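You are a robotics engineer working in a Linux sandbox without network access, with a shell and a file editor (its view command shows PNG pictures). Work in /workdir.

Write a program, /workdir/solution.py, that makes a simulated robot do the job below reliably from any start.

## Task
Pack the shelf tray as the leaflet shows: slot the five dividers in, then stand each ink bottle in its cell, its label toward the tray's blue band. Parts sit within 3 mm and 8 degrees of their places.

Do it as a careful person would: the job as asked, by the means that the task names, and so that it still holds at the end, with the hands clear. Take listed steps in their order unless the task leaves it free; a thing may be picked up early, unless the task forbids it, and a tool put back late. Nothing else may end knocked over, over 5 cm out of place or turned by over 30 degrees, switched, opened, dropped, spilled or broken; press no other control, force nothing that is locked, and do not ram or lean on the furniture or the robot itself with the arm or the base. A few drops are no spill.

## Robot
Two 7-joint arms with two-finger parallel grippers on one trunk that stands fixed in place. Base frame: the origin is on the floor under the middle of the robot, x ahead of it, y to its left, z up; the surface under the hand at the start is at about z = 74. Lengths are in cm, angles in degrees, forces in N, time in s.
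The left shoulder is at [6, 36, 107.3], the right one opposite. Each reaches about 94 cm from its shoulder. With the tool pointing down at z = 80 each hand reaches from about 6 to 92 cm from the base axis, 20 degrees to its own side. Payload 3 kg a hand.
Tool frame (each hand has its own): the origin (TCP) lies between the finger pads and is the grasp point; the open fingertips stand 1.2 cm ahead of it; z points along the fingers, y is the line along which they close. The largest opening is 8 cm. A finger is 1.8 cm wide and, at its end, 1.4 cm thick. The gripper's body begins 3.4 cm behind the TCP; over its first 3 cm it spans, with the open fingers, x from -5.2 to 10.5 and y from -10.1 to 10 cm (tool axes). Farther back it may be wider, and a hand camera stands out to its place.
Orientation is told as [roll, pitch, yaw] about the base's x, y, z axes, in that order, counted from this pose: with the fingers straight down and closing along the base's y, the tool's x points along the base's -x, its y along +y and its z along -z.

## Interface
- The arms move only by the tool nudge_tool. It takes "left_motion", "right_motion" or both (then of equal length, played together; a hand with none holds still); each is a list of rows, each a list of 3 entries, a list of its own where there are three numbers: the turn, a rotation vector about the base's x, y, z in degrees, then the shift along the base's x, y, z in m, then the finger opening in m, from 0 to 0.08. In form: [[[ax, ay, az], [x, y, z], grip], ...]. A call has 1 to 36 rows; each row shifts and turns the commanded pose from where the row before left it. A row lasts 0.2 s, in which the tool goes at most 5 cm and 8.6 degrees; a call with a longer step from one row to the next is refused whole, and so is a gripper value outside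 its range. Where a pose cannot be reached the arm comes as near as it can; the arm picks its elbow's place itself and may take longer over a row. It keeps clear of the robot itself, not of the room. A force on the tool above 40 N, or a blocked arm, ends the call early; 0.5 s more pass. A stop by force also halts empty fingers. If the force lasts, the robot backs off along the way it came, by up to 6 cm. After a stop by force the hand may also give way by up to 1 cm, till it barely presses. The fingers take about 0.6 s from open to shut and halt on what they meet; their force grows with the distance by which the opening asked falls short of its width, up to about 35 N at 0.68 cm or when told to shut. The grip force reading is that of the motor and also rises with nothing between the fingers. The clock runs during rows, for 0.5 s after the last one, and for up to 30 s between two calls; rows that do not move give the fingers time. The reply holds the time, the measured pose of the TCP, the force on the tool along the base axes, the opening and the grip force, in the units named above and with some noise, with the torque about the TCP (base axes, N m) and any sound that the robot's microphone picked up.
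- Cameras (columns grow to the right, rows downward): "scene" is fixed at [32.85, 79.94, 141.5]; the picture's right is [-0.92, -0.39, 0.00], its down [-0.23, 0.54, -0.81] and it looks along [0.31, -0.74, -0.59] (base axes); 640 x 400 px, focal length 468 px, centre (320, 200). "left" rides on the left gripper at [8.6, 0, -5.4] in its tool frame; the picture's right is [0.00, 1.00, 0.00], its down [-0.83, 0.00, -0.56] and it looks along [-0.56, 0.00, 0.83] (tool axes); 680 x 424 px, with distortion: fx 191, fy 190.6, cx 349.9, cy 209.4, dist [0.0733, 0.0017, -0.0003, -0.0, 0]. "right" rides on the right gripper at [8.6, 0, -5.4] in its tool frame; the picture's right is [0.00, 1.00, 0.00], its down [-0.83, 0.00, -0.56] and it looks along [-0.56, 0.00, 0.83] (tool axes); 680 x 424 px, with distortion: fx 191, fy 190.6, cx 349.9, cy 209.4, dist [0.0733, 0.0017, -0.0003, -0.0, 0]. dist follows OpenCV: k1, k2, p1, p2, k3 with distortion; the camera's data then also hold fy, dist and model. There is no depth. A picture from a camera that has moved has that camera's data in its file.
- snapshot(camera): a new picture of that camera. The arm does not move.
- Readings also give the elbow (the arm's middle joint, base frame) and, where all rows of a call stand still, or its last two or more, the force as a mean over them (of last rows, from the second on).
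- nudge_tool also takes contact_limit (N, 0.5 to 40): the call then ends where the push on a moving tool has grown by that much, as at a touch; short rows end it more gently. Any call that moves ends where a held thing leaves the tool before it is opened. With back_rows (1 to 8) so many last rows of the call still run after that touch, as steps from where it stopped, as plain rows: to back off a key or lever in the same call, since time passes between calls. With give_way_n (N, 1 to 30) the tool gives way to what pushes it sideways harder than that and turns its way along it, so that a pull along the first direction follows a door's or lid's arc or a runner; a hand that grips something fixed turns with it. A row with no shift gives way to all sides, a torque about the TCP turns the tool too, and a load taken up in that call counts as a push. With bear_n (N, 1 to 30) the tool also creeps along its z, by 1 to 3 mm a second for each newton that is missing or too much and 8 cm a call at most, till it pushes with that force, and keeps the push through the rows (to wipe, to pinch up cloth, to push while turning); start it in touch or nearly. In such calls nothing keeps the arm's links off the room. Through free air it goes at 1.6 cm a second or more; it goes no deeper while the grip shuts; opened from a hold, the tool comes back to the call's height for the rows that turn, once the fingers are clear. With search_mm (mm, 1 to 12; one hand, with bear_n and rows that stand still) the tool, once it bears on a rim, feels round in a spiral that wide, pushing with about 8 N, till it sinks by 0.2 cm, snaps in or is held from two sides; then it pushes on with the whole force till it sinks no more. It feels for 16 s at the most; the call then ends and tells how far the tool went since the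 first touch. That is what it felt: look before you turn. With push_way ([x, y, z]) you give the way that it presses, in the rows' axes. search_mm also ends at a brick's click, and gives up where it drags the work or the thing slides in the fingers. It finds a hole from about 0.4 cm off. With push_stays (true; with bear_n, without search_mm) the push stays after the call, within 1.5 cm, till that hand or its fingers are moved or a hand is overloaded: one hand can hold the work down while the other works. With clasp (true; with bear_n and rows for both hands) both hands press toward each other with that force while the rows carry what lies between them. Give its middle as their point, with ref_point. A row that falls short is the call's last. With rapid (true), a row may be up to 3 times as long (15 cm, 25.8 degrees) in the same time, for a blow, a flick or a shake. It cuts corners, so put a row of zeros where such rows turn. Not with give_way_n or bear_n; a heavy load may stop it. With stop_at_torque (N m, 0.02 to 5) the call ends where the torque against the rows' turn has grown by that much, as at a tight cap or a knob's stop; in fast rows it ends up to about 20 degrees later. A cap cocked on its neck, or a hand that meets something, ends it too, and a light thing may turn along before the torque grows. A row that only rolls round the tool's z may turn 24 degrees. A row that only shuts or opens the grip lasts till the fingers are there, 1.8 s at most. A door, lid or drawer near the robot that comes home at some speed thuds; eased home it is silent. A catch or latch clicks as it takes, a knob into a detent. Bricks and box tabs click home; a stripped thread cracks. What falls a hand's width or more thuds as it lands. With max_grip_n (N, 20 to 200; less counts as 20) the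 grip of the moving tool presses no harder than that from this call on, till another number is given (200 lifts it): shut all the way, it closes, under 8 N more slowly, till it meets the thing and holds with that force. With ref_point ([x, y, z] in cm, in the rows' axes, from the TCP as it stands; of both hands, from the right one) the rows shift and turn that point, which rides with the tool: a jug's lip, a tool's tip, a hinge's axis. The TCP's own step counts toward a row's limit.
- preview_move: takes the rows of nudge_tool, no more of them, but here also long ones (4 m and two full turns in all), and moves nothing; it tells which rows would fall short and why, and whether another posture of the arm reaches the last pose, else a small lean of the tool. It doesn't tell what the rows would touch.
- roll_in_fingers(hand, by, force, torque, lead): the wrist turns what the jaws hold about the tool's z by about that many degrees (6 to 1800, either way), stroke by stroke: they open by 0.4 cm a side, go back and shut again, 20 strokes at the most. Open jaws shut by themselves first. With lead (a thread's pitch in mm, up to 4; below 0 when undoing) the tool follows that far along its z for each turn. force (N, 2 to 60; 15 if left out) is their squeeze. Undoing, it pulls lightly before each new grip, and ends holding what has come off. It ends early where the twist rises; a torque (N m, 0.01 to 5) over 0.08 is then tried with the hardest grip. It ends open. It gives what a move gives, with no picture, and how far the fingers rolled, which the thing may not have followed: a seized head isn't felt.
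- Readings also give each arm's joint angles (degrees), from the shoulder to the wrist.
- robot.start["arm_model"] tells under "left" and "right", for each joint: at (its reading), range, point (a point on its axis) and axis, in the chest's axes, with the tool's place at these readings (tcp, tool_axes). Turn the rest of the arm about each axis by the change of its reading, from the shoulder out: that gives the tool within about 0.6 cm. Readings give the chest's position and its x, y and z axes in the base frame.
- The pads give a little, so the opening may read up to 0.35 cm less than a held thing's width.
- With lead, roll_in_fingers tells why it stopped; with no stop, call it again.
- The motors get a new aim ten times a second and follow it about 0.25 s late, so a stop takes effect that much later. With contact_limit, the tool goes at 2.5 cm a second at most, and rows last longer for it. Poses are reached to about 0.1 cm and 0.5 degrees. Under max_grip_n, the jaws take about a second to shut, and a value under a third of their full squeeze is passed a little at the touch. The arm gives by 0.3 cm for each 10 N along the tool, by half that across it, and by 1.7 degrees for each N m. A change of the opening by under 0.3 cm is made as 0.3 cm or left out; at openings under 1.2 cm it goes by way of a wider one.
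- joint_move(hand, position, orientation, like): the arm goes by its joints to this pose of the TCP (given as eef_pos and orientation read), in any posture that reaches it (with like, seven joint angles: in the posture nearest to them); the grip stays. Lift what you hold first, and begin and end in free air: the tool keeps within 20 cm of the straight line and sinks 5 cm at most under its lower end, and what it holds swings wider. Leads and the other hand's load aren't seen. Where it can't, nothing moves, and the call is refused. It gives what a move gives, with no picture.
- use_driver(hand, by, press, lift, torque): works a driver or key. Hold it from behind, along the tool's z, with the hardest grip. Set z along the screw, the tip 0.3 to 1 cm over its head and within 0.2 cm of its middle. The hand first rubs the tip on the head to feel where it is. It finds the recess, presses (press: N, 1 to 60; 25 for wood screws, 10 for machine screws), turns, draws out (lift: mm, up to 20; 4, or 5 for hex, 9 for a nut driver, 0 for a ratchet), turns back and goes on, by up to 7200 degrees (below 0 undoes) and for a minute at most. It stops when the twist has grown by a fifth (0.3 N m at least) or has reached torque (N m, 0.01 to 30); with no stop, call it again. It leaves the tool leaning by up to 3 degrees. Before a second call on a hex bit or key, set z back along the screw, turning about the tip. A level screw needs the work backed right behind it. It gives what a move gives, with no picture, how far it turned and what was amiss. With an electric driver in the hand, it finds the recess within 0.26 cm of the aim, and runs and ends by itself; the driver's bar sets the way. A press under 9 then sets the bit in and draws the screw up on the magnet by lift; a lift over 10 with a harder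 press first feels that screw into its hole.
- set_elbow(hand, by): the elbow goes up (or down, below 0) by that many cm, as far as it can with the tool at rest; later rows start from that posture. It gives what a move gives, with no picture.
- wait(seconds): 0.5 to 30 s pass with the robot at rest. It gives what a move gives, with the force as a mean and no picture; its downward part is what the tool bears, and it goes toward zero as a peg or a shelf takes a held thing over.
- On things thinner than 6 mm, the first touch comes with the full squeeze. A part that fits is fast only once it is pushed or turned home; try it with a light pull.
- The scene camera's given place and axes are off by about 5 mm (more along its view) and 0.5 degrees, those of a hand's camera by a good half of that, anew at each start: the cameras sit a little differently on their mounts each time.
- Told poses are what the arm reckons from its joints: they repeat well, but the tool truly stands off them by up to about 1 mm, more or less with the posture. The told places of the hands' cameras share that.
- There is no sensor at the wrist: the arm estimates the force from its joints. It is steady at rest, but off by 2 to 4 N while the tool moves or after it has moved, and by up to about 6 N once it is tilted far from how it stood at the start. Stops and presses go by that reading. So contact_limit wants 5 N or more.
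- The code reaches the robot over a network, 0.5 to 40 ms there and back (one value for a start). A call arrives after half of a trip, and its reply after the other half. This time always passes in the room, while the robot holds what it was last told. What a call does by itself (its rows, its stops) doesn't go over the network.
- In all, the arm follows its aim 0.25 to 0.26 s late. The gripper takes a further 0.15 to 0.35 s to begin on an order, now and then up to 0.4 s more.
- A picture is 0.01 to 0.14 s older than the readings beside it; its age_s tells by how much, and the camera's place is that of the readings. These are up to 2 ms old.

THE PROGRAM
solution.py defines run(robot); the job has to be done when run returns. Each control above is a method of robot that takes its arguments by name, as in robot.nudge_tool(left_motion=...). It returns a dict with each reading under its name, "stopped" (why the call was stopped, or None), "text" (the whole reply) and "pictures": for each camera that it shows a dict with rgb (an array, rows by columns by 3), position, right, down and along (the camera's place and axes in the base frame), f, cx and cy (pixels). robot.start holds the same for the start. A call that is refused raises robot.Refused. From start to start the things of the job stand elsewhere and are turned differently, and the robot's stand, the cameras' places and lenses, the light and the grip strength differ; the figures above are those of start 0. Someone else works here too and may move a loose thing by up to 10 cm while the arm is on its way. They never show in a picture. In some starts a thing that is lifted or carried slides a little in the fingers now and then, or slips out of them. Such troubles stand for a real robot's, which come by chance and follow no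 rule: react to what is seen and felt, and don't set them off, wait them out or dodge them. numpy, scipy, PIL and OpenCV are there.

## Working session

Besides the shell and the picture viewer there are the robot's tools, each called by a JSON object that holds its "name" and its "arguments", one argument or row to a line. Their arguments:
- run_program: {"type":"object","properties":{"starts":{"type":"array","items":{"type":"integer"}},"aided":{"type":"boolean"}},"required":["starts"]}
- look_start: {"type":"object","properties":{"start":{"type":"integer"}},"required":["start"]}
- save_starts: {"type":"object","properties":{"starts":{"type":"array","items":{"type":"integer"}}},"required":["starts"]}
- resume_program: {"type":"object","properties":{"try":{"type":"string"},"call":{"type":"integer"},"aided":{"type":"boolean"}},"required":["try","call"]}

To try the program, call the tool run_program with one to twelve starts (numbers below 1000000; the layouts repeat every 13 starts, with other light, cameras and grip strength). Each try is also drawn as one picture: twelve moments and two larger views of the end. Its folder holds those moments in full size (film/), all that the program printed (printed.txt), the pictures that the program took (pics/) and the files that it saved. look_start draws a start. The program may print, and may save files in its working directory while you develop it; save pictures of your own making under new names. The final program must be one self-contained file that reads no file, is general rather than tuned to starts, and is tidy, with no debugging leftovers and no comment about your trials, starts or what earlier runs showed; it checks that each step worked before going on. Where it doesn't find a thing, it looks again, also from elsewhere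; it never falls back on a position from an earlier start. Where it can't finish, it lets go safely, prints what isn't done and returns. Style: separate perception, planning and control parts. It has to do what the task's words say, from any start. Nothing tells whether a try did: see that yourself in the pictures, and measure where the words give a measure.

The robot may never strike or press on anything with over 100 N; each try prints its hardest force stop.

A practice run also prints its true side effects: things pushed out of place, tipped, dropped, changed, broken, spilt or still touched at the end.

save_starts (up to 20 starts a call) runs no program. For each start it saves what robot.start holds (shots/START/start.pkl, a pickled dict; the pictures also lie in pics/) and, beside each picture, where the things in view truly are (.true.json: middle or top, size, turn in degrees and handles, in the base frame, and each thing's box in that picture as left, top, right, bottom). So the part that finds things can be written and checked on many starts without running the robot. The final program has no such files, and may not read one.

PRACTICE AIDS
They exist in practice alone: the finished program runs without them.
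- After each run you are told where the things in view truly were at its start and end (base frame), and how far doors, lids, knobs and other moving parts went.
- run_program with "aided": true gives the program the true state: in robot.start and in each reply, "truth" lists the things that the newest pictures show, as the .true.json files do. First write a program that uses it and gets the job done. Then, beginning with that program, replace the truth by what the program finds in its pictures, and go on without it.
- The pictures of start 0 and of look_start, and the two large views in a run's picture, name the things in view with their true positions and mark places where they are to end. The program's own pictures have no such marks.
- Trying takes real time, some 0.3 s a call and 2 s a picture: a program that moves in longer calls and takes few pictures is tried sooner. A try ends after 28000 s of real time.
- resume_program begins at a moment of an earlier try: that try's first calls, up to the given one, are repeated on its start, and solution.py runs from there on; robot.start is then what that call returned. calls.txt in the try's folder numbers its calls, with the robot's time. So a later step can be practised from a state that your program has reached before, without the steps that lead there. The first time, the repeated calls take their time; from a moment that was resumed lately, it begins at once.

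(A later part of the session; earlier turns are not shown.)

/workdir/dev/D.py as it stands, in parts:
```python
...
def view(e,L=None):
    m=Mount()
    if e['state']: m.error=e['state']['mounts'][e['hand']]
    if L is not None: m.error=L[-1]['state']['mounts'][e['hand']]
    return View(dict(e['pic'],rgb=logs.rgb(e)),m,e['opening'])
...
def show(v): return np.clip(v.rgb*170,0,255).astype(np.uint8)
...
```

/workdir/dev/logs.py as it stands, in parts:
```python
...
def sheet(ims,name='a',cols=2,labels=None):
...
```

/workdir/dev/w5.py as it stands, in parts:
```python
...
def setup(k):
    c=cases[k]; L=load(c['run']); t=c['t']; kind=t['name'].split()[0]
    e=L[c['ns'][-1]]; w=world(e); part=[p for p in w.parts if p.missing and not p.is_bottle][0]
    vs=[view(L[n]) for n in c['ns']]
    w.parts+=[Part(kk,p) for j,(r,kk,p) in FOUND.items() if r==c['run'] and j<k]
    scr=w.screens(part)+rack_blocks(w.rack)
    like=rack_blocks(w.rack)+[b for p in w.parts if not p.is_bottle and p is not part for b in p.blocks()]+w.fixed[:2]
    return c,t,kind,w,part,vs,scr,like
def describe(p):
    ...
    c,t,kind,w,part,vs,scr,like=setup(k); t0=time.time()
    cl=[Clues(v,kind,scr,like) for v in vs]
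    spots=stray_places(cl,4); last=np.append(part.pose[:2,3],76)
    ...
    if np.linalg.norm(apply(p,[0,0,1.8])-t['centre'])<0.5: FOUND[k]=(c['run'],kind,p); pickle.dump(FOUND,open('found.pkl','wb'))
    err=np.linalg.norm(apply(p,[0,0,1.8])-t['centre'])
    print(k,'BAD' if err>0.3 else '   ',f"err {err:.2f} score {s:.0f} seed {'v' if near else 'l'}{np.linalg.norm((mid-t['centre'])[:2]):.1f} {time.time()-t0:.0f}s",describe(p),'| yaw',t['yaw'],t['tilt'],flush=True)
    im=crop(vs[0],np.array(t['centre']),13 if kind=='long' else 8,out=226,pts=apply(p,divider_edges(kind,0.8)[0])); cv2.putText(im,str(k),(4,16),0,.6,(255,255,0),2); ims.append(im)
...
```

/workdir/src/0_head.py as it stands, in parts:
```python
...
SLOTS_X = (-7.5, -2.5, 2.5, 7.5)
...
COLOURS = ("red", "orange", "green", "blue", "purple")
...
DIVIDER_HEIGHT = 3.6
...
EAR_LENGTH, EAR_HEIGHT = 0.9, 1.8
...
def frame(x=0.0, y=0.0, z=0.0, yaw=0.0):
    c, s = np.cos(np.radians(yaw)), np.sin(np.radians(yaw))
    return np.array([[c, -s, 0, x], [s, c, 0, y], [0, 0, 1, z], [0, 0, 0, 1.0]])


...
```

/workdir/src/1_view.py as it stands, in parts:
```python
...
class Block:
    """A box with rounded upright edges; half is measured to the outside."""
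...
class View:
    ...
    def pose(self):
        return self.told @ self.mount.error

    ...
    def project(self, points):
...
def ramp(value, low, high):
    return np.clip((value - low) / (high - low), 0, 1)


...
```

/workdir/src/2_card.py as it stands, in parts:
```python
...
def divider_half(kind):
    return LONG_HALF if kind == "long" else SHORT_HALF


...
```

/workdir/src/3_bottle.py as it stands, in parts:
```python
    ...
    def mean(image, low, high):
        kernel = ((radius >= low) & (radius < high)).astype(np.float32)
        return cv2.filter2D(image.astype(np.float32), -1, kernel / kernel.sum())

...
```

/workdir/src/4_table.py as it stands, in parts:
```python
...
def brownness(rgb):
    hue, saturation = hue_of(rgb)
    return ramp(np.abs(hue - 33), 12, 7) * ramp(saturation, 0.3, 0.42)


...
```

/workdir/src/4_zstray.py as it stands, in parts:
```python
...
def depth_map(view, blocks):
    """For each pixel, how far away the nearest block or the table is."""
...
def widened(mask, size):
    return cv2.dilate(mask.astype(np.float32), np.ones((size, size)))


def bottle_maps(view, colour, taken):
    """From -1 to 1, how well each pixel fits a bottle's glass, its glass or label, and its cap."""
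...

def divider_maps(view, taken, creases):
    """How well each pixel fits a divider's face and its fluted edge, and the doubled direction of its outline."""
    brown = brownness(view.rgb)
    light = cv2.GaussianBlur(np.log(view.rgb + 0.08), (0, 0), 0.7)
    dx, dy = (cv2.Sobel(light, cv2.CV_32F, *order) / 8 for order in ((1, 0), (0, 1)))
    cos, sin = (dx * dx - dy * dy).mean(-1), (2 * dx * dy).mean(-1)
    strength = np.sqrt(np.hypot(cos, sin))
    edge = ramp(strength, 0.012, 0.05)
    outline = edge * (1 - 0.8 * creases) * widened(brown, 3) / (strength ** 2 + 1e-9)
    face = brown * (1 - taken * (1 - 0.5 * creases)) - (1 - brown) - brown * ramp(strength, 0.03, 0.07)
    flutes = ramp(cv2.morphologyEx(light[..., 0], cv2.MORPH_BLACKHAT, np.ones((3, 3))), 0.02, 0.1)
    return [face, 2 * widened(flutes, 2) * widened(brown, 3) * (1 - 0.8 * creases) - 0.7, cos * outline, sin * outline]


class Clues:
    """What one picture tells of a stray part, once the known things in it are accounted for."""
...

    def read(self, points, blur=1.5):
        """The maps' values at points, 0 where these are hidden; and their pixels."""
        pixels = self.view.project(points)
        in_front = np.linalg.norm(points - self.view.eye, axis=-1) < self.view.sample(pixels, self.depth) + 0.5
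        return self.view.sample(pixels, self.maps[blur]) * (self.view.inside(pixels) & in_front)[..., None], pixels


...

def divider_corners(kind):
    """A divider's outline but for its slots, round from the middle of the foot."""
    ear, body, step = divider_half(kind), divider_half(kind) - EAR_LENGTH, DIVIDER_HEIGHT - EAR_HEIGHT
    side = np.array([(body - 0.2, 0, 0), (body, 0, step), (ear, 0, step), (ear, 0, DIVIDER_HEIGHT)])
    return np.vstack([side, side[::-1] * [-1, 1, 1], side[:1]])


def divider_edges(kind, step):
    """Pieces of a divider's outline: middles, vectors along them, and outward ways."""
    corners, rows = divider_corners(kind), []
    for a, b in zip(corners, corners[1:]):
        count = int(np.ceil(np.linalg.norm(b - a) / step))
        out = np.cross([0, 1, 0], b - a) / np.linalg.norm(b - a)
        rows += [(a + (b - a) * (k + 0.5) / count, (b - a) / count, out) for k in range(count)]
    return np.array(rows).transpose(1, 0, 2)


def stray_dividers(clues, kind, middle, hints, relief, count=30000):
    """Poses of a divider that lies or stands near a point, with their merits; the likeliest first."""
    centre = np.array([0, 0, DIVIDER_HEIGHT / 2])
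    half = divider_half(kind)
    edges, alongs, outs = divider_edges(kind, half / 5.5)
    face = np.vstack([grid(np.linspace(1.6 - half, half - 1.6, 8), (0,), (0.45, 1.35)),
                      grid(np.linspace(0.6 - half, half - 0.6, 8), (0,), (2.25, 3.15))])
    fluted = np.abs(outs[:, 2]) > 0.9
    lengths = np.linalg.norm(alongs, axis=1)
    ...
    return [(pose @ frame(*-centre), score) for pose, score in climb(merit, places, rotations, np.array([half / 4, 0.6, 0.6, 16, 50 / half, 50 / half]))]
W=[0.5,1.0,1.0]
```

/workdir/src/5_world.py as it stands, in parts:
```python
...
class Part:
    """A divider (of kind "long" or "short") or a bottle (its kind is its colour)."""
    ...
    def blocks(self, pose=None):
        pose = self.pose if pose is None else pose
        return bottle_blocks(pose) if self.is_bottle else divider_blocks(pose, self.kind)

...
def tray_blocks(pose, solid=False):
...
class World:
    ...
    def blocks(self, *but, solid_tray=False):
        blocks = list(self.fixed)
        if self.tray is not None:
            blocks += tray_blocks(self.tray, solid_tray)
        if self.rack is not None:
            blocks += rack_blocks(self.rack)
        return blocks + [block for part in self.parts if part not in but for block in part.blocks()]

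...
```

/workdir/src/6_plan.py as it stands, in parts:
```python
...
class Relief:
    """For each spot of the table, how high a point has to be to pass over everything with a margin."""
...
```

```bash
cd /workdir/dev; cat > w6.py <<'E'
from w5 import *
ims=[]
for k,j in ((10,0),(29,1),(20,0)):
    c,t,kind,w,part,vs,scr,like=setup(k)
    cl=Clues(vs[j],kind,scr,like); v=cl.view; m=cl.maps[0.7]
    row=[show(v)]+[np.dstack([np.clip(-a,0,1),np.clip(a,0,1),0*a])*255 for a in (m[...,0],m[...,1])]+[np.dstack([np.hypot(m[...,2],m[...,3])]*3)*255]
    p=v.project(np.array(t['centre'])[None])[0].astype(int); y0=max(0,p[1]-80); x0=max(0,p[0]-90)
    ims+=[cv2.resize(np.clip(i,0,255).astype(np.uint8)[y0:y0+160,x0:x0+180],None,fx=2,fy=2) for i in row]
logs.sheet(ims,cols=4)
E
python w6.py
```

```text
(no output)
```

View /workdir/v/a.png

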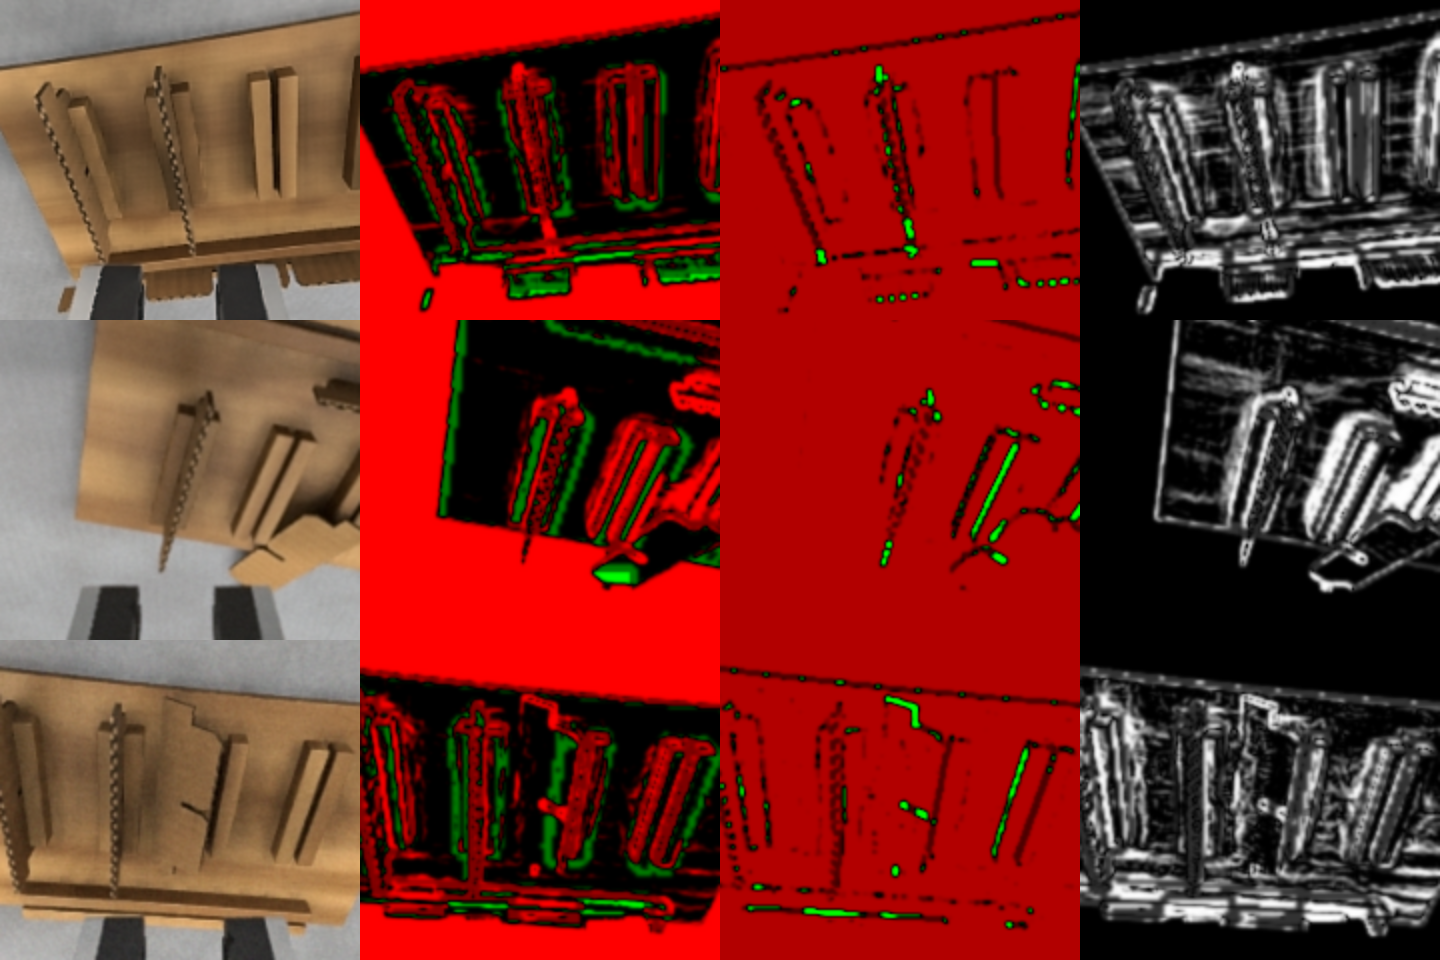

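```bash
cd /workdir; python - <<'E'
def sub(f,a,b):
    s=open(f).read(); assert s.count(a)==1,(f,a,s.count(a)); open(f,'w').write(s.replace(a,b))
f='src/4_zstray.py'
s=open(f).read(); i=s.index('def divider_maps'); j=s.index('    def read(self')
s=s[:i]+'''def divider_maps(view, taken, fluted, creases):
    """How well each pixel fits a divider's face and its fluted edge, and the doubled direction of its outline."""
    brown = brownness(view.rgb)
    light = cv2.GaussianBlur(np.log(view.rgb + 0.08), (0, 0), 0.7)
    dx, dy = (cv2.Sobel(light, cv2.CV_32F, *order) / 8 for order in ((1, 0), (0, 1)))
    cos, sin = (dx * dx - dy * dy).mean(-1), (2 * dx * dy).mean(-1)
    strength = np.sqrt(np.hypot(cos, sin))
    sharp = cv2.morphologyEx(strength, cv2.MORPH_TOPHAT, np.ones((7, 7)))
    outline = ramp(sharp, 0.008, 0.04) * (1 - 0.8 * creases) * widened(brown, 3) / (strength ** 2 + 1e-9)
    face = brown * (1 - taken * (1 - 0.5 * creases)) - (1 - brown) - brown * ramp(sharp, 0.02, 0.06)
    xx, xy, yy = (cv2.Sobel(light.mean(-1), cv2.CV_32F, *order) / 4 for order in ((2, 0), (1, 1), (0, 2)))
    chequer = cv2.GaussianBlur(np.abs(np.abs(xx + yy) - np.hypot(xx - yy, 2 * xy)), (0, 0), 0.8)
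    flutes = 1.5 * ramp(chequer, 0.012, 0.04) * widened(brown, 3) * (1 - fluted) - 0.5
    return [face, flutes, cos * outline, sin * outline]


class Clues:
    """What one picture tells of a stray part, once the known things in it are accounted for."""

    def __init__(self, view, kind, screens, lookalikes, cut_edges=()):
        self.view = view
        self.depth = depth_map(view, [*view.fingers, *screens])

        def shown(blocks):
            depth = depth_map(view, blocks)
            return widened((depth < depth_map(view, []) - 0.01) & (depth < self.depth + 0.1), 5)

        if kind in COLOURS:
            maps = bottle_maps(view, kind, shown(lookalikes))
        else:
            bends = np.abs(cv2.Laplacian(1 / self.depth[::2, ::2], cv2.CV_32F)) * self.depth[::2, ::2]
            creases = cv2.resize(np.float32(bends > 0.004), self.depth.shape[::-1])
            maps = divider_maps(view, shown(lookalikes), shown(cut_edges), creases)
        maps = np.dstack(maps).astype(np.float32)
        self.maps = {blur: cv2.GaussianBlur(maps, (0, 0), blur) for blur in (0.7, 1.5, 3.0)}

'''+s[j:]
s=s.replace('W=[0.5,1.0,1.0]','W=[0.5,1.0,2.0]')
open(f,'w').write(s)
sub('dev/w5.py',"    return c,t,kind,w,part,vs,scr,like","    cut=[b for p in w.parts if not p.is_bottle and p is not part for b in p.blocks()]+[Block(b.pose@frame(z=1.9),(*b.half[:2],0.1)) for b in tray_blocks(w.tray)[1:]]\n    return c,t,kind,w,part,vs,scr,(like,cut)")
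sub('dev/w5.py',"Clues(v,kind,scr,like)","Clues(v,kind,scr,*like)")
sub('dev/w6.py',"scr,like); v","scr,*like); v")
E
cd dev; python w6.py; python w5.py "[0,1,5,6,7,8,10,14,15,20,21,22,24,25,29]" | cut -c1-125; python w6.py
```

```text
0     err 0.09 score 86 seed v2.5 4s [58.56 11.74 76.23] yaw 7 tilt 0 pitch -0 | yaw 7.0 1
1     err 0.09 score 89 seed v3.8 5s [58.85  8.67 78.07] yaw -173 tilt 2 pitch 0 | yaw 7.0 0
5     err 0.12 score 107 seed l7.1 4s [66.67 37.29 76.62] yaw -23 tilt 0 pitch 0 | yaw -23.0 0
6     err 0.15 score 80 seed l6.7 4s [65.61 33.81 75.99] yaw -23 tilt 128 pitch -1 | yaw -23.0 123
7 BAD err 0.69 score 197 seed l0.2 5s [66.76 39.24 76.71] yaw -61 tilt 17 pitch 0 | yaw -61.0 0
8     err 0.29 score 105 seed l7.2 5s [55.63 40.82 76.6 ] yaw 28 tilt 4 pitch 0 | yaw 29.0 0
10 BAD err 0.31 score 102 seed l1.4 4s [60.99 31.16 76.58] yaw 28 tilt 3 pitch 0 | yaw 29.0 0
14     err 0.24 score 77 seed v3.0 4s [70.65  4.89 77.85] yaw 1 tilt 2 pitch 1 | yaw 1.0 1
15     err 0.21 score 110 seed l7.4 4s [61.65 11.03 75.67] yaw 172 tilt 3 pitch -0 | yaw -8.0 0
20     err 0.18 score 76 seed l1.5 5s [64.54 37.28 76.06] yaw -24 tilt 127 pitch 2 | yaw -25.0 123
21     err 0.20 score 103 seed l1.5 4s [51.65 44.01 76.56] yaw 31 tilt 3 pitch 0 | yaw 31.0 0
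22     err 0.09 score 105 seed l0.2 4s [54.48 39.43 76.56] yaw 31 tilt 4 pitch 0 | yaw 31.0 0
24     err 0.07 score 92 seed v3.2 4s [61.14  0.43 78.04] yaw 7 tilt 1 pitch 0 | yaw 8.0 0
25 BAD err 0.80 score 235 seed v5.4 5s [66.32 22.09 78.16] yaw -101 tilt 7 pitch 7 | yaw -101.0 8
29     err 0.12 score 107 seed l0.1 4s [63.1  40.49 76.56] yaw -14 tilt 3 pitch 1 | yaw -13.0 0
```

View /workdir/v/a.png

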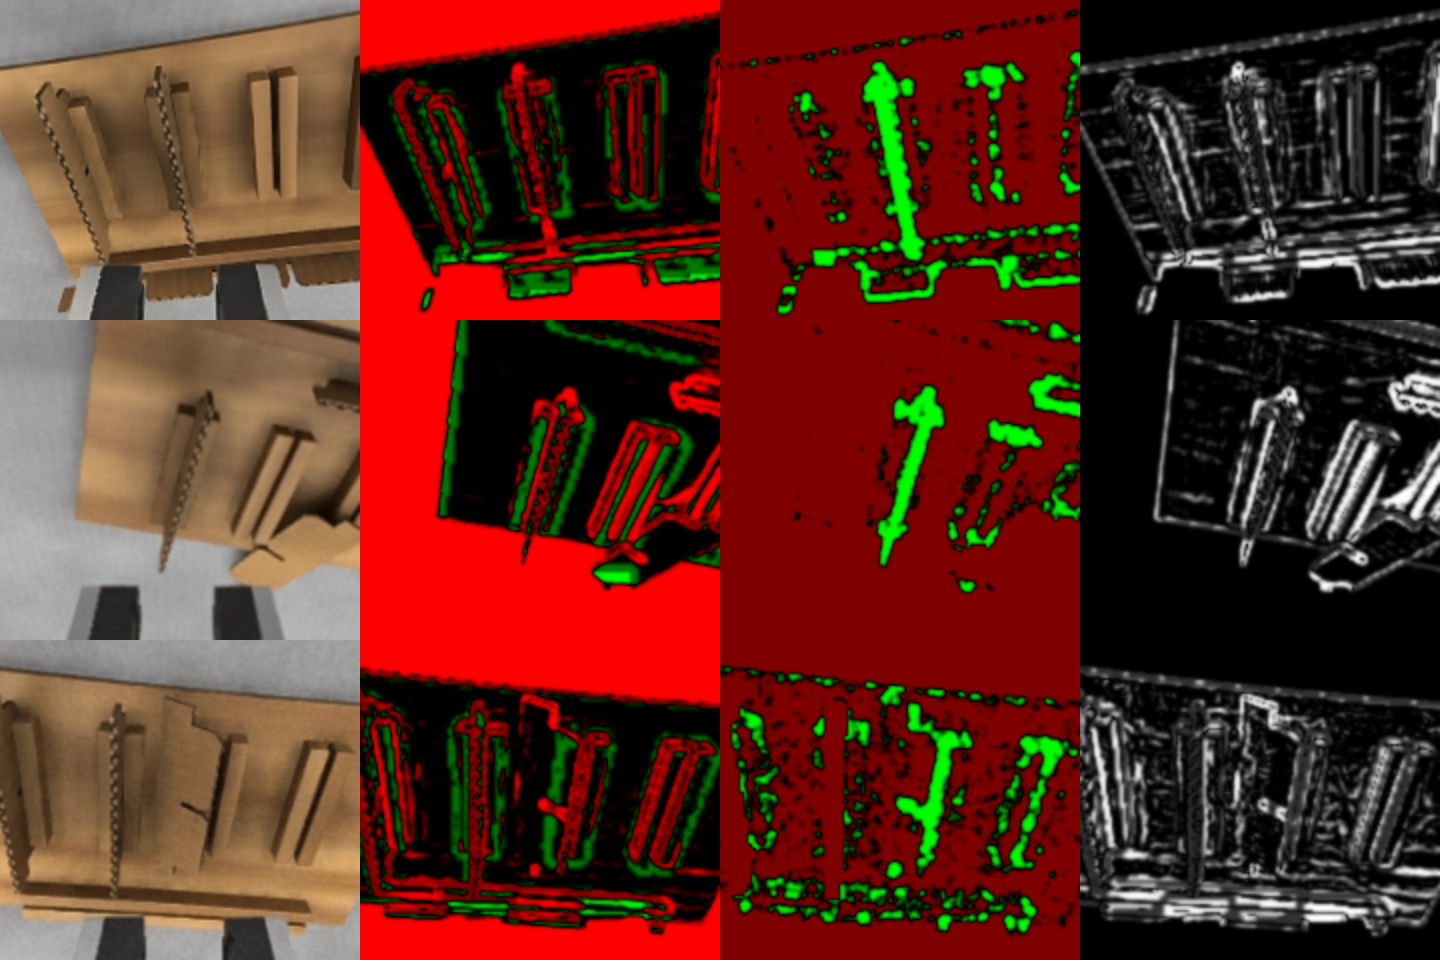

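```bash
cd /workdir; python - <<'E'
def sub(f,a,b):
    s=open(f).read(); assert s.count(a)==1,(f,a,s.count(a)); open(f,'w').write(s.replace(a,b))
f='src/4_zstray.py'
sub(f,'ramp(chequer, 0.012, 0.04)','ramp(chequer, 0.02, 0.07)')
s=open(f).read(); i=s.index('def divider_corners'); j=s.index('def stray_dividers')
s=s[:i]+'''def divider_edges(kind, step):
    """Pieces of a divider's outline: middles, vectors along them, and outward ways."""
    ear, body, middle = divider_half(kind), divider_half(kind) - EAR_LENGTH, DIVIDER_HEIGHT - EAR_HEIGHT
    side = np.array([(body, 0), (body, middle), (ear, middle), (ear, DIVIDER_HEIGHT)])
    corners = np.vstack([side, side[::-1] * [-1, 1], side[:1]])
    lines = list(zip(corners, corners[1:]))
    slots, low, high = (SLOTS_X, middle, DIVIDER_HEIGHT - 0.4) if kind == "long" else ((0,), 0.4, middle)
    for x in slots:
        lines += [((x - 0.18, low), (x - 0.18, high)), ((x + 0.18, high), (x + 0.18, low))]
    rows = []
    for a, b in np.insert(lines, 1, 0, axis=2):
        count = int(np.ceil(np.linalg.norm(b - a) / step))
        out = np.cross([0, 1, 0], b - a) / np.linalg.norm(b - a)
        rows += [(a + (b - a) * (k + 0.5) / count, (b - a) / count, out) for k in range(count)]
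    return np.array(rows).transpose(1, 0, 2)


'''+s[j:]
open(f,'w').write(s)
sub('dev/w5.py',"    err=np.linalg.norm","""    w.parts.append(Part(kind,p)); bl=w.parts[-1].blocks(); cl=[Clues(v,kind,scr+bl,like[0]+bl,like[1]+bl) for v in vs]
    false=stray_dividers(cl,kind,mid,hints,Relief(scr,0,0,0))[0][1]
    err=np.linalg.norm""")
sub('dev/w5.py',"score {s:.0f}","score {s:.0f} false {false:.0f}")
E
cd dev; python w5.py "range(15)" > /tmp/a.txt & cd /workdir/dev; python w5.py "range(15,30)" > /tmp/b.txt; wait; cat /tmp/a.txt /tmp/b.txt | cut -c1-125
```

```text
0     err 0.10 score 88 false 17 seed v2.5 14s [58.57 11.72 76.2 ] yaw 7 tilt 1 pitch -1 | yaw 7.0 1
1     err 0.10 score 86 false 20 seed v3.8 13s [58.88  8.67 78.06] yaw 7 tilt 1 pitch -0 | yaw 7.0 0
2     err 0.08 score 155 false 22 seed v2.4 12s [60.7   3.45 78.16] yaw 9 tilt 91 pitch -1 | yaw 8.0 90
3     err 0.14 score 172 false 29 seed v3.3 12s [73.12 16.96 74.07] yaw 15 tilt 91 pitch -0 | yaw 15.0 90
4     err 0.11 score 267 false 16 seed v10.3 15s [69.31 15.25 77.58] yaw 87 tilt 91 pitch -6 | yaw -93.0 91
5     err 0.13 score 106 false 24 seed l7.1 13s [66.64 37.29 76.64] yaw -23 tilt 1 pitch 0 | yaw -23.0 0
6     err 0.12 score 76 false 24 seed l6.7 12s [65.62 33.83 75.93] yaw 157 tilt 127 pitch 1 | yaw -23.0 123
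7     err 0.18 score 191 false 37 seed l0.2 13s [67.44 39.18 76.6 ] yaw -61 tilt 2 pitch 0 | yaw -61.0 0
8 BAD err 0.30 score 104 false 25 seed l7.2 15s [55.64 40.83 76.56] yaw 28 tilt 4 pitch 0 | yaw 29.0 0
9     err 0.13 score 167 false 23 seed v2.9 12s [47.56 26.39 75.74] yaw -31 tilt 1 pitch 0 | yaw -31.0 0
10 BAD err 0.32 score 101 false 27 seed l1.4 14s [61.04 31.19 76.59] yaw 28 tilt 3 pitch 0 | yaw 29.0 0
11     err 0.23 score 179 false 34 seed v1.9 15s [65.05 18.25 74.51] yaw -177 tilt 105 pitch -0 | yaw 4.0 103
12     err 0.06 score 158 false 25 seed v2.4 15s [86.41 33.56 74.06] yaw 174 tilt 89 pitch 0 | yaw -6.0 90
13     err 0.14 score 127 false 23 seed v1.8 15s [78.15 27.22 75.4 ] yaw -14 tilt 96 pitch -13 | yaw -13.0 93
14     err 0.16 score 58 false 7 seed v3.0 16s [70.94  4.93 78.03] yaw 1 tilt 2 pitch 0 | yaw 1.0 1
15     err 0.25 score 92 false 11 seed l7.4 14s [61.61 10.99 75.69] yaw -8 tilt 4 pitch 0 | yaw -8.0 0
16     err 0.12 score 135 false 17 seed v2.7 14s [54.59 11.93 78.15] yaw 6 tilt 90 pitch 1 | yaw 6.0 90
17     err 0.21 score 116 false 15 seed v2.2 13s [61.93 35.6  75.74] yaw 17 tilt 1 pitch 0 | yaw 17.0 0
18     err 0.15 score 201 false 17 seed v0.8 15s [52.22 15.43 75.67] yaw -18 tilt 15 pitch 0 | yaw -17.0 19
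19     err 0.08 score 132 false 8 seed v1.2 16s [43.97 14.23 77.82] yaw -112 tilt 33 pitch -25 | yaw -112.0 34
20     err 0.15 score 72 false 26 seed l1.5 15s [64.6  37.3  75.89] yaw -25 tilt 124 pitch 1 | yaw -25.0 123
21     err 0.20 score 79 false 27 seed l1.5 13s [51.61 44.03 76.55] yaw 31 tilt 3 pitch 0 | yaw 31.0 0
22     err 0.10 score 82 false 28 seed l0.2 13s [54.49 39.42 76.54] yaw 31 tilt 5 pitch 0 | yaw 31.0 0
23     err 0.14 score 136 false 26 seed v2.5 14s [59.39 20.53 74.06] yaw 11 tilt 91 pitch 0 | yaw 12.0 90
24     err 0.04 score 77 false 18 seed v3.2 11s [61.21  0.43 77.97] yaw 7 tilt 2 pitch 1 | yaw 8.0 0
25 BAD err 0.72 score 216 false 27 seed v5.4 16s [66.06 20.63 78.42] yaw -101 tilt 7 pitch 7 | yaw -101.0 8
26     err 0.10 score 154 false 98 seed v2.8 15s [57.31 14.48 76.14] yaw -146 tilt 73 pitch 21 | yaw 34.0 75
27 BAD err 5.88 score 99 false 90 seed v3.1 16s [64.87 14.33 79.27] yaw -101 tilt 8 pitch 8 | yaw -69.0 114
28     err 0.05 score 111 false 28 seed v3.2 16s [55.91 33.56 75.72] yaw -27 tilt 76 pitch 17 | yaw -28.0 77
29     err 0.13 score 95 false 75 seed l0.1 13s [63.07 40.48 76.58] yaw -14 tilt 3 pitch 1 | yaw -13.0 0
```

```bash
cd /workdir; ls; wc -l src/*.py dev/*.py | tail -80; cat mk.sh
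```

```text
dev
lay.py
mk.sh
pics
runs
shots
solution.py
src
start0
v
   116 src/0_head.py
   192 src/1_view.py
   148 src/2_card.py
   193 src/3_bottle.py
   140 src/4_table.py
   165 src/4_zstray.py
   232 src/5_world.py
   296 src/6_plan.py
   112 src/7_control.py
   270 src/8_job.py
   369 src/9_pack.py
    27 dev/D.py
    29 dev/P.py
   220 dev/aided1.py
    33 dev/base.py
    46 dev/drop.py
    41 dev/e1.py
    14 dev/ev.py
    10 dev/g1.py
    15 dev/g2.py
    19 dev/g3.py
    31 dev/geo.py
    16 dev/lint.py
    15 dev/logs.py
   108 dev/old_stray.py
    20 dev/reach.py
    31 dev/score.py
    14 dev/t1.py
    26 dev/t10.py
    10 dev/t11.py
    16 dev/t12.py
     5 dev/t13.py
    34 dev/t14.py
    10 dev/t15.py
    12 dev/t2.py
    15 dev/t3.py
    34 dev/t4.py
    28 dev/t5.py
    26 dev/t6.py
    10 dev/t7.py
    19 dev/t8.py
    20 dev/t9.py
    52 dev/tail.py
     5 dev/u1.py
    15 dev/u2.py
     5 dev/u3.py
     7 dev/u4.py
     8 dev/u5.py
    17 dev/u6.py
    16 dev/u7.py
    17 dev/w1.py
    10 dev/w2.py
    22 dev/w3.py
    31 dev/w4.py
    32 dev/w5.py
     9 dev/w6.py
  3433 total
#!/bin/bash
cd /workdir; cat src/[0-9]*.py "$@" > solution.py; python -c "import ast;ast.parse(open('solution.py').read())"; wc -l solution.py
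```

```bash
cd /workdir; cat src/0_head.py src/1_view.py
```

```text
"""Packs the shelf tray: five dividers into their slots, then ten ink bottles into their cells.

Lengths are in cm and angles in degrees; frames are 4 x 4 matrices in the robot's base frame.
The file has four parts: perception, planning, control, and the job that ties them together.
"""
import contextlib
import copy
import functools
from dataclasses import dataclass, field

import cv2
import numpy as np
from scipy import ndimage
from scipy.spatial.transform import Rotation, Slerp

# ======================================================================================
# The parts and the robot
# ======================================================================================

TABLE_Z = 74.0

# Tray frame: origin under the middle of the tray, x along it, the blue band on the -y wall.
TRAY_HALF = np.array([12.65, 5.15])
TRAY_HEIGHT, TRAY_FLOOR = 4.0, 0.4
CARD = 0.3
SLOTS_X = (-7.5, -2.5, 2.5, 7.5)
COLUMNS_X = (-10.0, -5.0, 0.0, 5.0, 10.0)
ROWS_Y = (2.5, -2.5)                # the leaflet fills the back row first
COLOURS = ("red", "orange", "green", "blue", "purple")

# Divider frame: origin in the middle of the foot, x along the card.
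DIVIDER_HEIGHT = 3.6
LONG_HALF, SHORT_HALF = 13.2, 5.7
EAR_LENGTH, EAR_HEIGHT = 0.9, 1.8

# Bottle frame: origin in the middle of the foot, the label on the -y face.
BOTTLE_HALF = 2.2
SHOULDER_HEIGHT = 5.8
BOTTLE_HEIGHT = 7.8
CAP_RADIUS = 1.4

HANDS = ("left", "right")
SIDE = {"left": 1.0, "right": -1.0}
SHOULDER = {"left": np.array([6.0, 36.0, 107.3]), "right": np.array([6.0, -36.0, 107.3])}
WRIST_BEHIND, WRIST_ASIDE = 20.7, 8.8       # from the TCP to the wrist's joint, along and across the tool
LEAST_REACH, FULL_REACH = 28.0, 70.8        # from the shoulder to the wrist's joint
TWIST_MIDDLE, FULL_TWIST = {"left": -45.0, "right": 45.0}, 150.0
CROSS_REACH = 28.0                          # how far a hand may go to the other one's side
TOOL_DOWN = np.diag([-1.0, 1.0, -1.0])


# ======================================================================================
# Geometry
# ======================================================================================

def wrap(angle, period=360.0):
    return (angle + period / 2) % period - period / 2


def turn(rotvec):
    return Rotation.from_rotvec(rotvec, degrees=True).as_matrix()


def turn_of(matrix):
    return Rotation.from_matrix(matrix[:3, :3]).as_rotvec(degrees=True)


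def rigid(position, rotation):
    out = np.eye(4)
    out[:3, :3], out[:3, 3] = rotation, position
    return out


def frame(x=0.0, y=0.0, z=0.0, yaw=0.0):
    c, s = np.cos(np.radians(yaw)), np.sin(np.radians(yaw))
    return np.array([[c, -s, 0, x], [s, c, 0, y], [0, 0, 1, z], [0, 0, 0, 1.0]])


def tool_frame(position, yaw, tilt=0.0):
    """The tool pointing down, heading at yaw, its fingers leaning ahead by tilt."""
    return rigid(position, frame(yaw=yaw)[:3, :3] @ turn([0, -tilt, 0]) @ TOOL_DOWN)


def inverse(pose):
    return rigid(-pose[:3, 3] @ pose[:3, :3], pose[:3, :3].T)


def apply(pose, points):
    return np.asarray(points, float) @ pose[:3, :3].T + pose[:3, 3]


def raised(pose, height):
    return frame(z=height) @ pose


def yaw_of(pose):
    """Heading taken from the y axis, which a lean of the tool leaves level."""
    return np.degrees(np.arctan2(-pose[0, 1], pose[1, 1]))


def gap(a, b):
    """Distance and angle between two frames."""
    return np.linalg.norm(a[:3, 3] - b[:3, 3]), np.linalg.norm(turn_of(inverse(a) @ b))


def grid(*axes):
    return np.stack(np.meshgrid(*axes, indexing="ij"), -1).reshape(-1, len(axes))


def span(low, high, step):
    return np.linspace(low, high, max(2, int(np.ceil((high - low) / step)) + 1))


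def between(a, b, share):
    return rigid(a[:3, 3] + share * (b - a)[:3, 3], turn(share * turn_of(b @ inverse(a))) @ a[:3, :3])


# ======================================================================================
# Perception: pictures
# ======================================================================================

CAMERA_MOUNT = rigid([8.6, 0.0, -5.4], turn([0, -34.208, 0]) @ turn([0, 0, 90]))
LAST_CLEAR_ROW = 362        # below it a hand's camera sees the gripper's body
# Each colour's hue, half its range, and the least saturation that sets it apart from grey and card.
HUES = {"red": (355.0, 12.0, 0.12), "orange": (19.0, 7.0, 0.22), "green": (138.0, 25.0, 0.06),
        "blue": (229.0, 10.0, 0.06), "purple": (280.0, 20.0, 0.06)}


@dataclass
class Block:
    """A box with rounded upright edges; half is measured to the outside."""
    pose: np.ndarray
    half: tuple
    radius: float = 0.0

    def entry(self, starts, ends):
        """The share of each straight way at which it enters the block; 1 or more if it doesn't."""
        back = inverse(self.pose)
        starts = apply(back, starts)
        way = apply(back, ends) - starts
        way = np.where(np.abs(way) < 1e-9, 1e-9, way)
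        a, b = (-np.array(self.half) - starts) / way, (np.array(self.half) - starts) / way
        enter, leave = np.minimum(a, b).max(-1), np.maximum(a, b).min(-1)
        return np.where((enter < leave) & (leave > 0), enter, 1.0)

    def surface(self, step):
        """Points all over its faces."""
        points = grid(*(span(-half, half, step) for half in self.half))
        points = points[np.isclose(np.abs(points), self.half).any(1)]
        core = np.clip(points[:, :2], self.radius - np.array(self.half[:2]), np.array(self.half[:2]) - self.radius)
        out = points[:, :2] - core
        points[:, :2] = core + out * np.minimum(1, self.radius / (np.linalg.norm(out, axis=1, keepdims=True) + 1e-9))
        return apply(self.pose, points)

    def distance(self, points):
        q = np.abs(apply(inverse(self.pose), points)) - self.half
        side = q[..., :2] + self.radius
        flat = np.linalg.norm(np.maximum(side, 0), axis=-1) + np.minimum(side.max(-1), 0) - self.radius
        both = np.stack([flat, q[..., 2]], -1)
        return np.linalg.norm(np.maximum(both, 0), axis=-1) + np.minimum(both.max(-1), 0)


def finger_blocks(tool, opening):
    blocks = []
    for side in (-1, 1):
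        blocks.append(Block(tool @ frame(0, side * (opening / 2 + 0.7), 0.1), (1.05, 0.85, 1.25)))
        blocks.append(Block(tool @ frame(0, side * (opening / 2 + 1.6), -2.3), (1.25, 1.3, 1.3)))
    return blocks


class Mount:
    """How far a hand's camera truly sits from where it is told to be."""

    def __init__(self):
        self.error = np.eye(4)


class View:
    """One picture of a hand's camera, balanced so that the table top is neutral and of brightness 1."""

    def __init__(self, picture, mount, opening):
        u, _, v = np.linalg.svd(np.array([picture[k] for k in ("right", "down", "along")], float).T)
        self.told = rigid(picture["position"], u @ v)
        self.tool = self.told @ inverse(CAMERA_MOUNT)
        self.mount, self.opening = mount, opening
        self.focal = np.array([picture["f"], picture.get("fy", picture["f"])], float)
        self.centre = np.array([picture["cx"], picture["cy"]], float)
        self.lens = np.array(picture.get("dist", np.zeros(5)), float)
        self.rgb = self._balanced(np.asarray(picture["rgb"], np.float32))
        self.fingers = finger_blocks(self.tool, opening)

    @staticmethod
    def _balanced(rgb):
        pixels = rgb[:LAST_CLEAR_ROW:4, ::4].reshape(-1, 3) + 1
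        light = pixels.mean(1)
        grey = (np.ptp(pixels, axis=1) < 0.3 * light) & (light > 0.3 * np.percentile(light, 90))
        pixels = pixels[grey] if grey.sum() > 100 else pixels
        warmth = pixels[:, 0] / pixels[:, 2]
        return rgb / np.median(pixels[warmth <= np.percentile(warmth, 60)], axis=0)

    def from_tool(self):
        """The same picture with the tool's frame in place of the base frame."""
        view = copy.copy(self)
        view.told, view.tool, view.fingers = CAMERA_MOUNT, np.eye(4), finger_blocks(np.eye(4), self.opening)
        return view

    @property
    def pose(self):
        return self.told @ self.mount.error

    @property
    def eye(self):
        return self.pose[:3, 3]

    def project(self, points):
        q = apply(inverse(self.pose), points)
        depth = np.maximum(q[..., 2], 1e-3 + 0.2 * np.hypot(q[..., 0], q[..., 1]))
        x, y = q[..., 0] / depth, q[..., 1] / depth
        k1, k2, p1, p2, k3 = self.lens
        r = x * x + y * y
        grow = 1 + r * (k1 + r * (k2 + r * k3))
        bent = (x * grow + 2 * p1 * x * y + p2 * (r + 2 * x * x), y * grow + p1 * (r + 2 * y * y) + 2 * p2 * x * y)
        return np.stack(bent, -1) * self.focal + self.centre

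    def rays(self, pixels):
        """Unit vectors from the eye through a list of pixels."""
        matrix = np.array([[self.focal[0], 0, self.centre[0]], [0, self.focal[1], self.centre[1]], [0, 0, 1]])
        flat = cv2.undistortPoints(np.reshape(pixels, (-1, 1, 2)).astype(float), matrix, self.lens)[:, 0]
        rays = np.column_stack([flat, np.ones(len(flat))]) @ self.pose[:3, :3].T
        return rays / np.linalg.norm(rays, axis=1, keepdims=True)

    def inside(self, pixels, margin=3):
        u, v = pixels[..., 0], pixels[..., 1]
        return (u > margin) & (u < self.rgb.shape[1] - 1 - margin) & (v > margin) & (v < LAST_CLEAR_ROW)

    def sees(self, points, blocks=()):
        seen = self.inside(self.project(points))
        for block in [*self.fingers, *blocks]:
            seen &= block.entry(self.eye, points) >= 1
        return seen

    def sample(self, pixels, image=None):
        """Values of the picture, or of a map made from it, at an array of pixels."""
        image = self.rgb if image is None else image
        flat = pixels.reshape(-1, 2).astype(np.float32)
        padded = np.resize(flat, (-(-len(flat) // 256), 256, 2))
        values = cv2.remap(image, padded, None, cv2.INTER_LINEAR, borderMode=cv2.BORDER_REPLICATE)
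        return values.reshape(-1, *image.shape[2:])[:len(flat)].reshape(pixels.shape[:-1] + image.shape[2:])

    def colours(self, points):
        return self.sample(self.project(points))


def hue_of(rgb):
    """Hue in degrees and saturation of an array of colours."""
    hsv = cv2.cvtColor(np.ascontiguousarray(rgb, np.float32).reshape(1, -1, 3), cv2.COLOR_RGB2HSV)
    return hsv[0, :, 0].reshape(rgb.shape[:-1]), hsv[0, :, 1].reshape(rgb.shape[:-1])


def ramp(value, low, high):
    return np.clip((value - low) / (high - low), 0, 1)


def likeness(rgb, colour, faint=0.12):
    """From 0 to 1: how well each pixel fits a named colour."""
    hue, saturation = hue_of(rgb)
    middle, width, least = HUES[colour]
    value, faint = rgb.max(-1), max(faint, least)
    return (ramp(np.abs(wrap(hue - middle)), width + 4, width)
            * ramp(saturation * value / (value + 0.08), faint, 2 * faint))


@dataclass
class Marks:
    """Points of a model, each with the line in one picture on which it was found."""
    view: View
    points: np.ndarray
    pixels: np.ndarray
    normals: np.ndarray
    sigma: np.ndarray

    def misses(self, pose):
        return ((self.view.project(apply(pose, self.points)) - self.pixels) * self.normals).sum(1) / self.sigma


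@dataclass
class Fit:
    pose: np.ndarray
    share: float        # of the model's marks in sight, how many agree
    count: int          # how many are in sight


def solve(misses, start, spread, rounds=4):
    """Robust least squares; spread tells how far each unknown is expected to lie from zero."""
    x, spread = np.array(start, float), np.asarray(spread, float)
    for _ in range(rounds):
        r = misses(x)
        slope = np.stack([(misses(x + step) - r) / 1e-3 for step in 1e-3 * np.eye(len(x))], 1)
        weight = 1 / (1 + (r / 2.5) ** 2)
        normal = slope.T @ (slope * weight[:, None]) + np.diag(spread ** -2.0)
        x -= np.linalg.solve(normal, slope.T @ (weight * r) + x / spread ** 2)
    return x


def shifted(pose, x):
    """A pose moved in its own axes, by x, y and yaw or by three shifts and a rotation vector."""
    return pose @ (frame(x[0], x[1], 0, x[2]) if len(x) == 3 else rigid(x[:3], turn(x[3:])))
```

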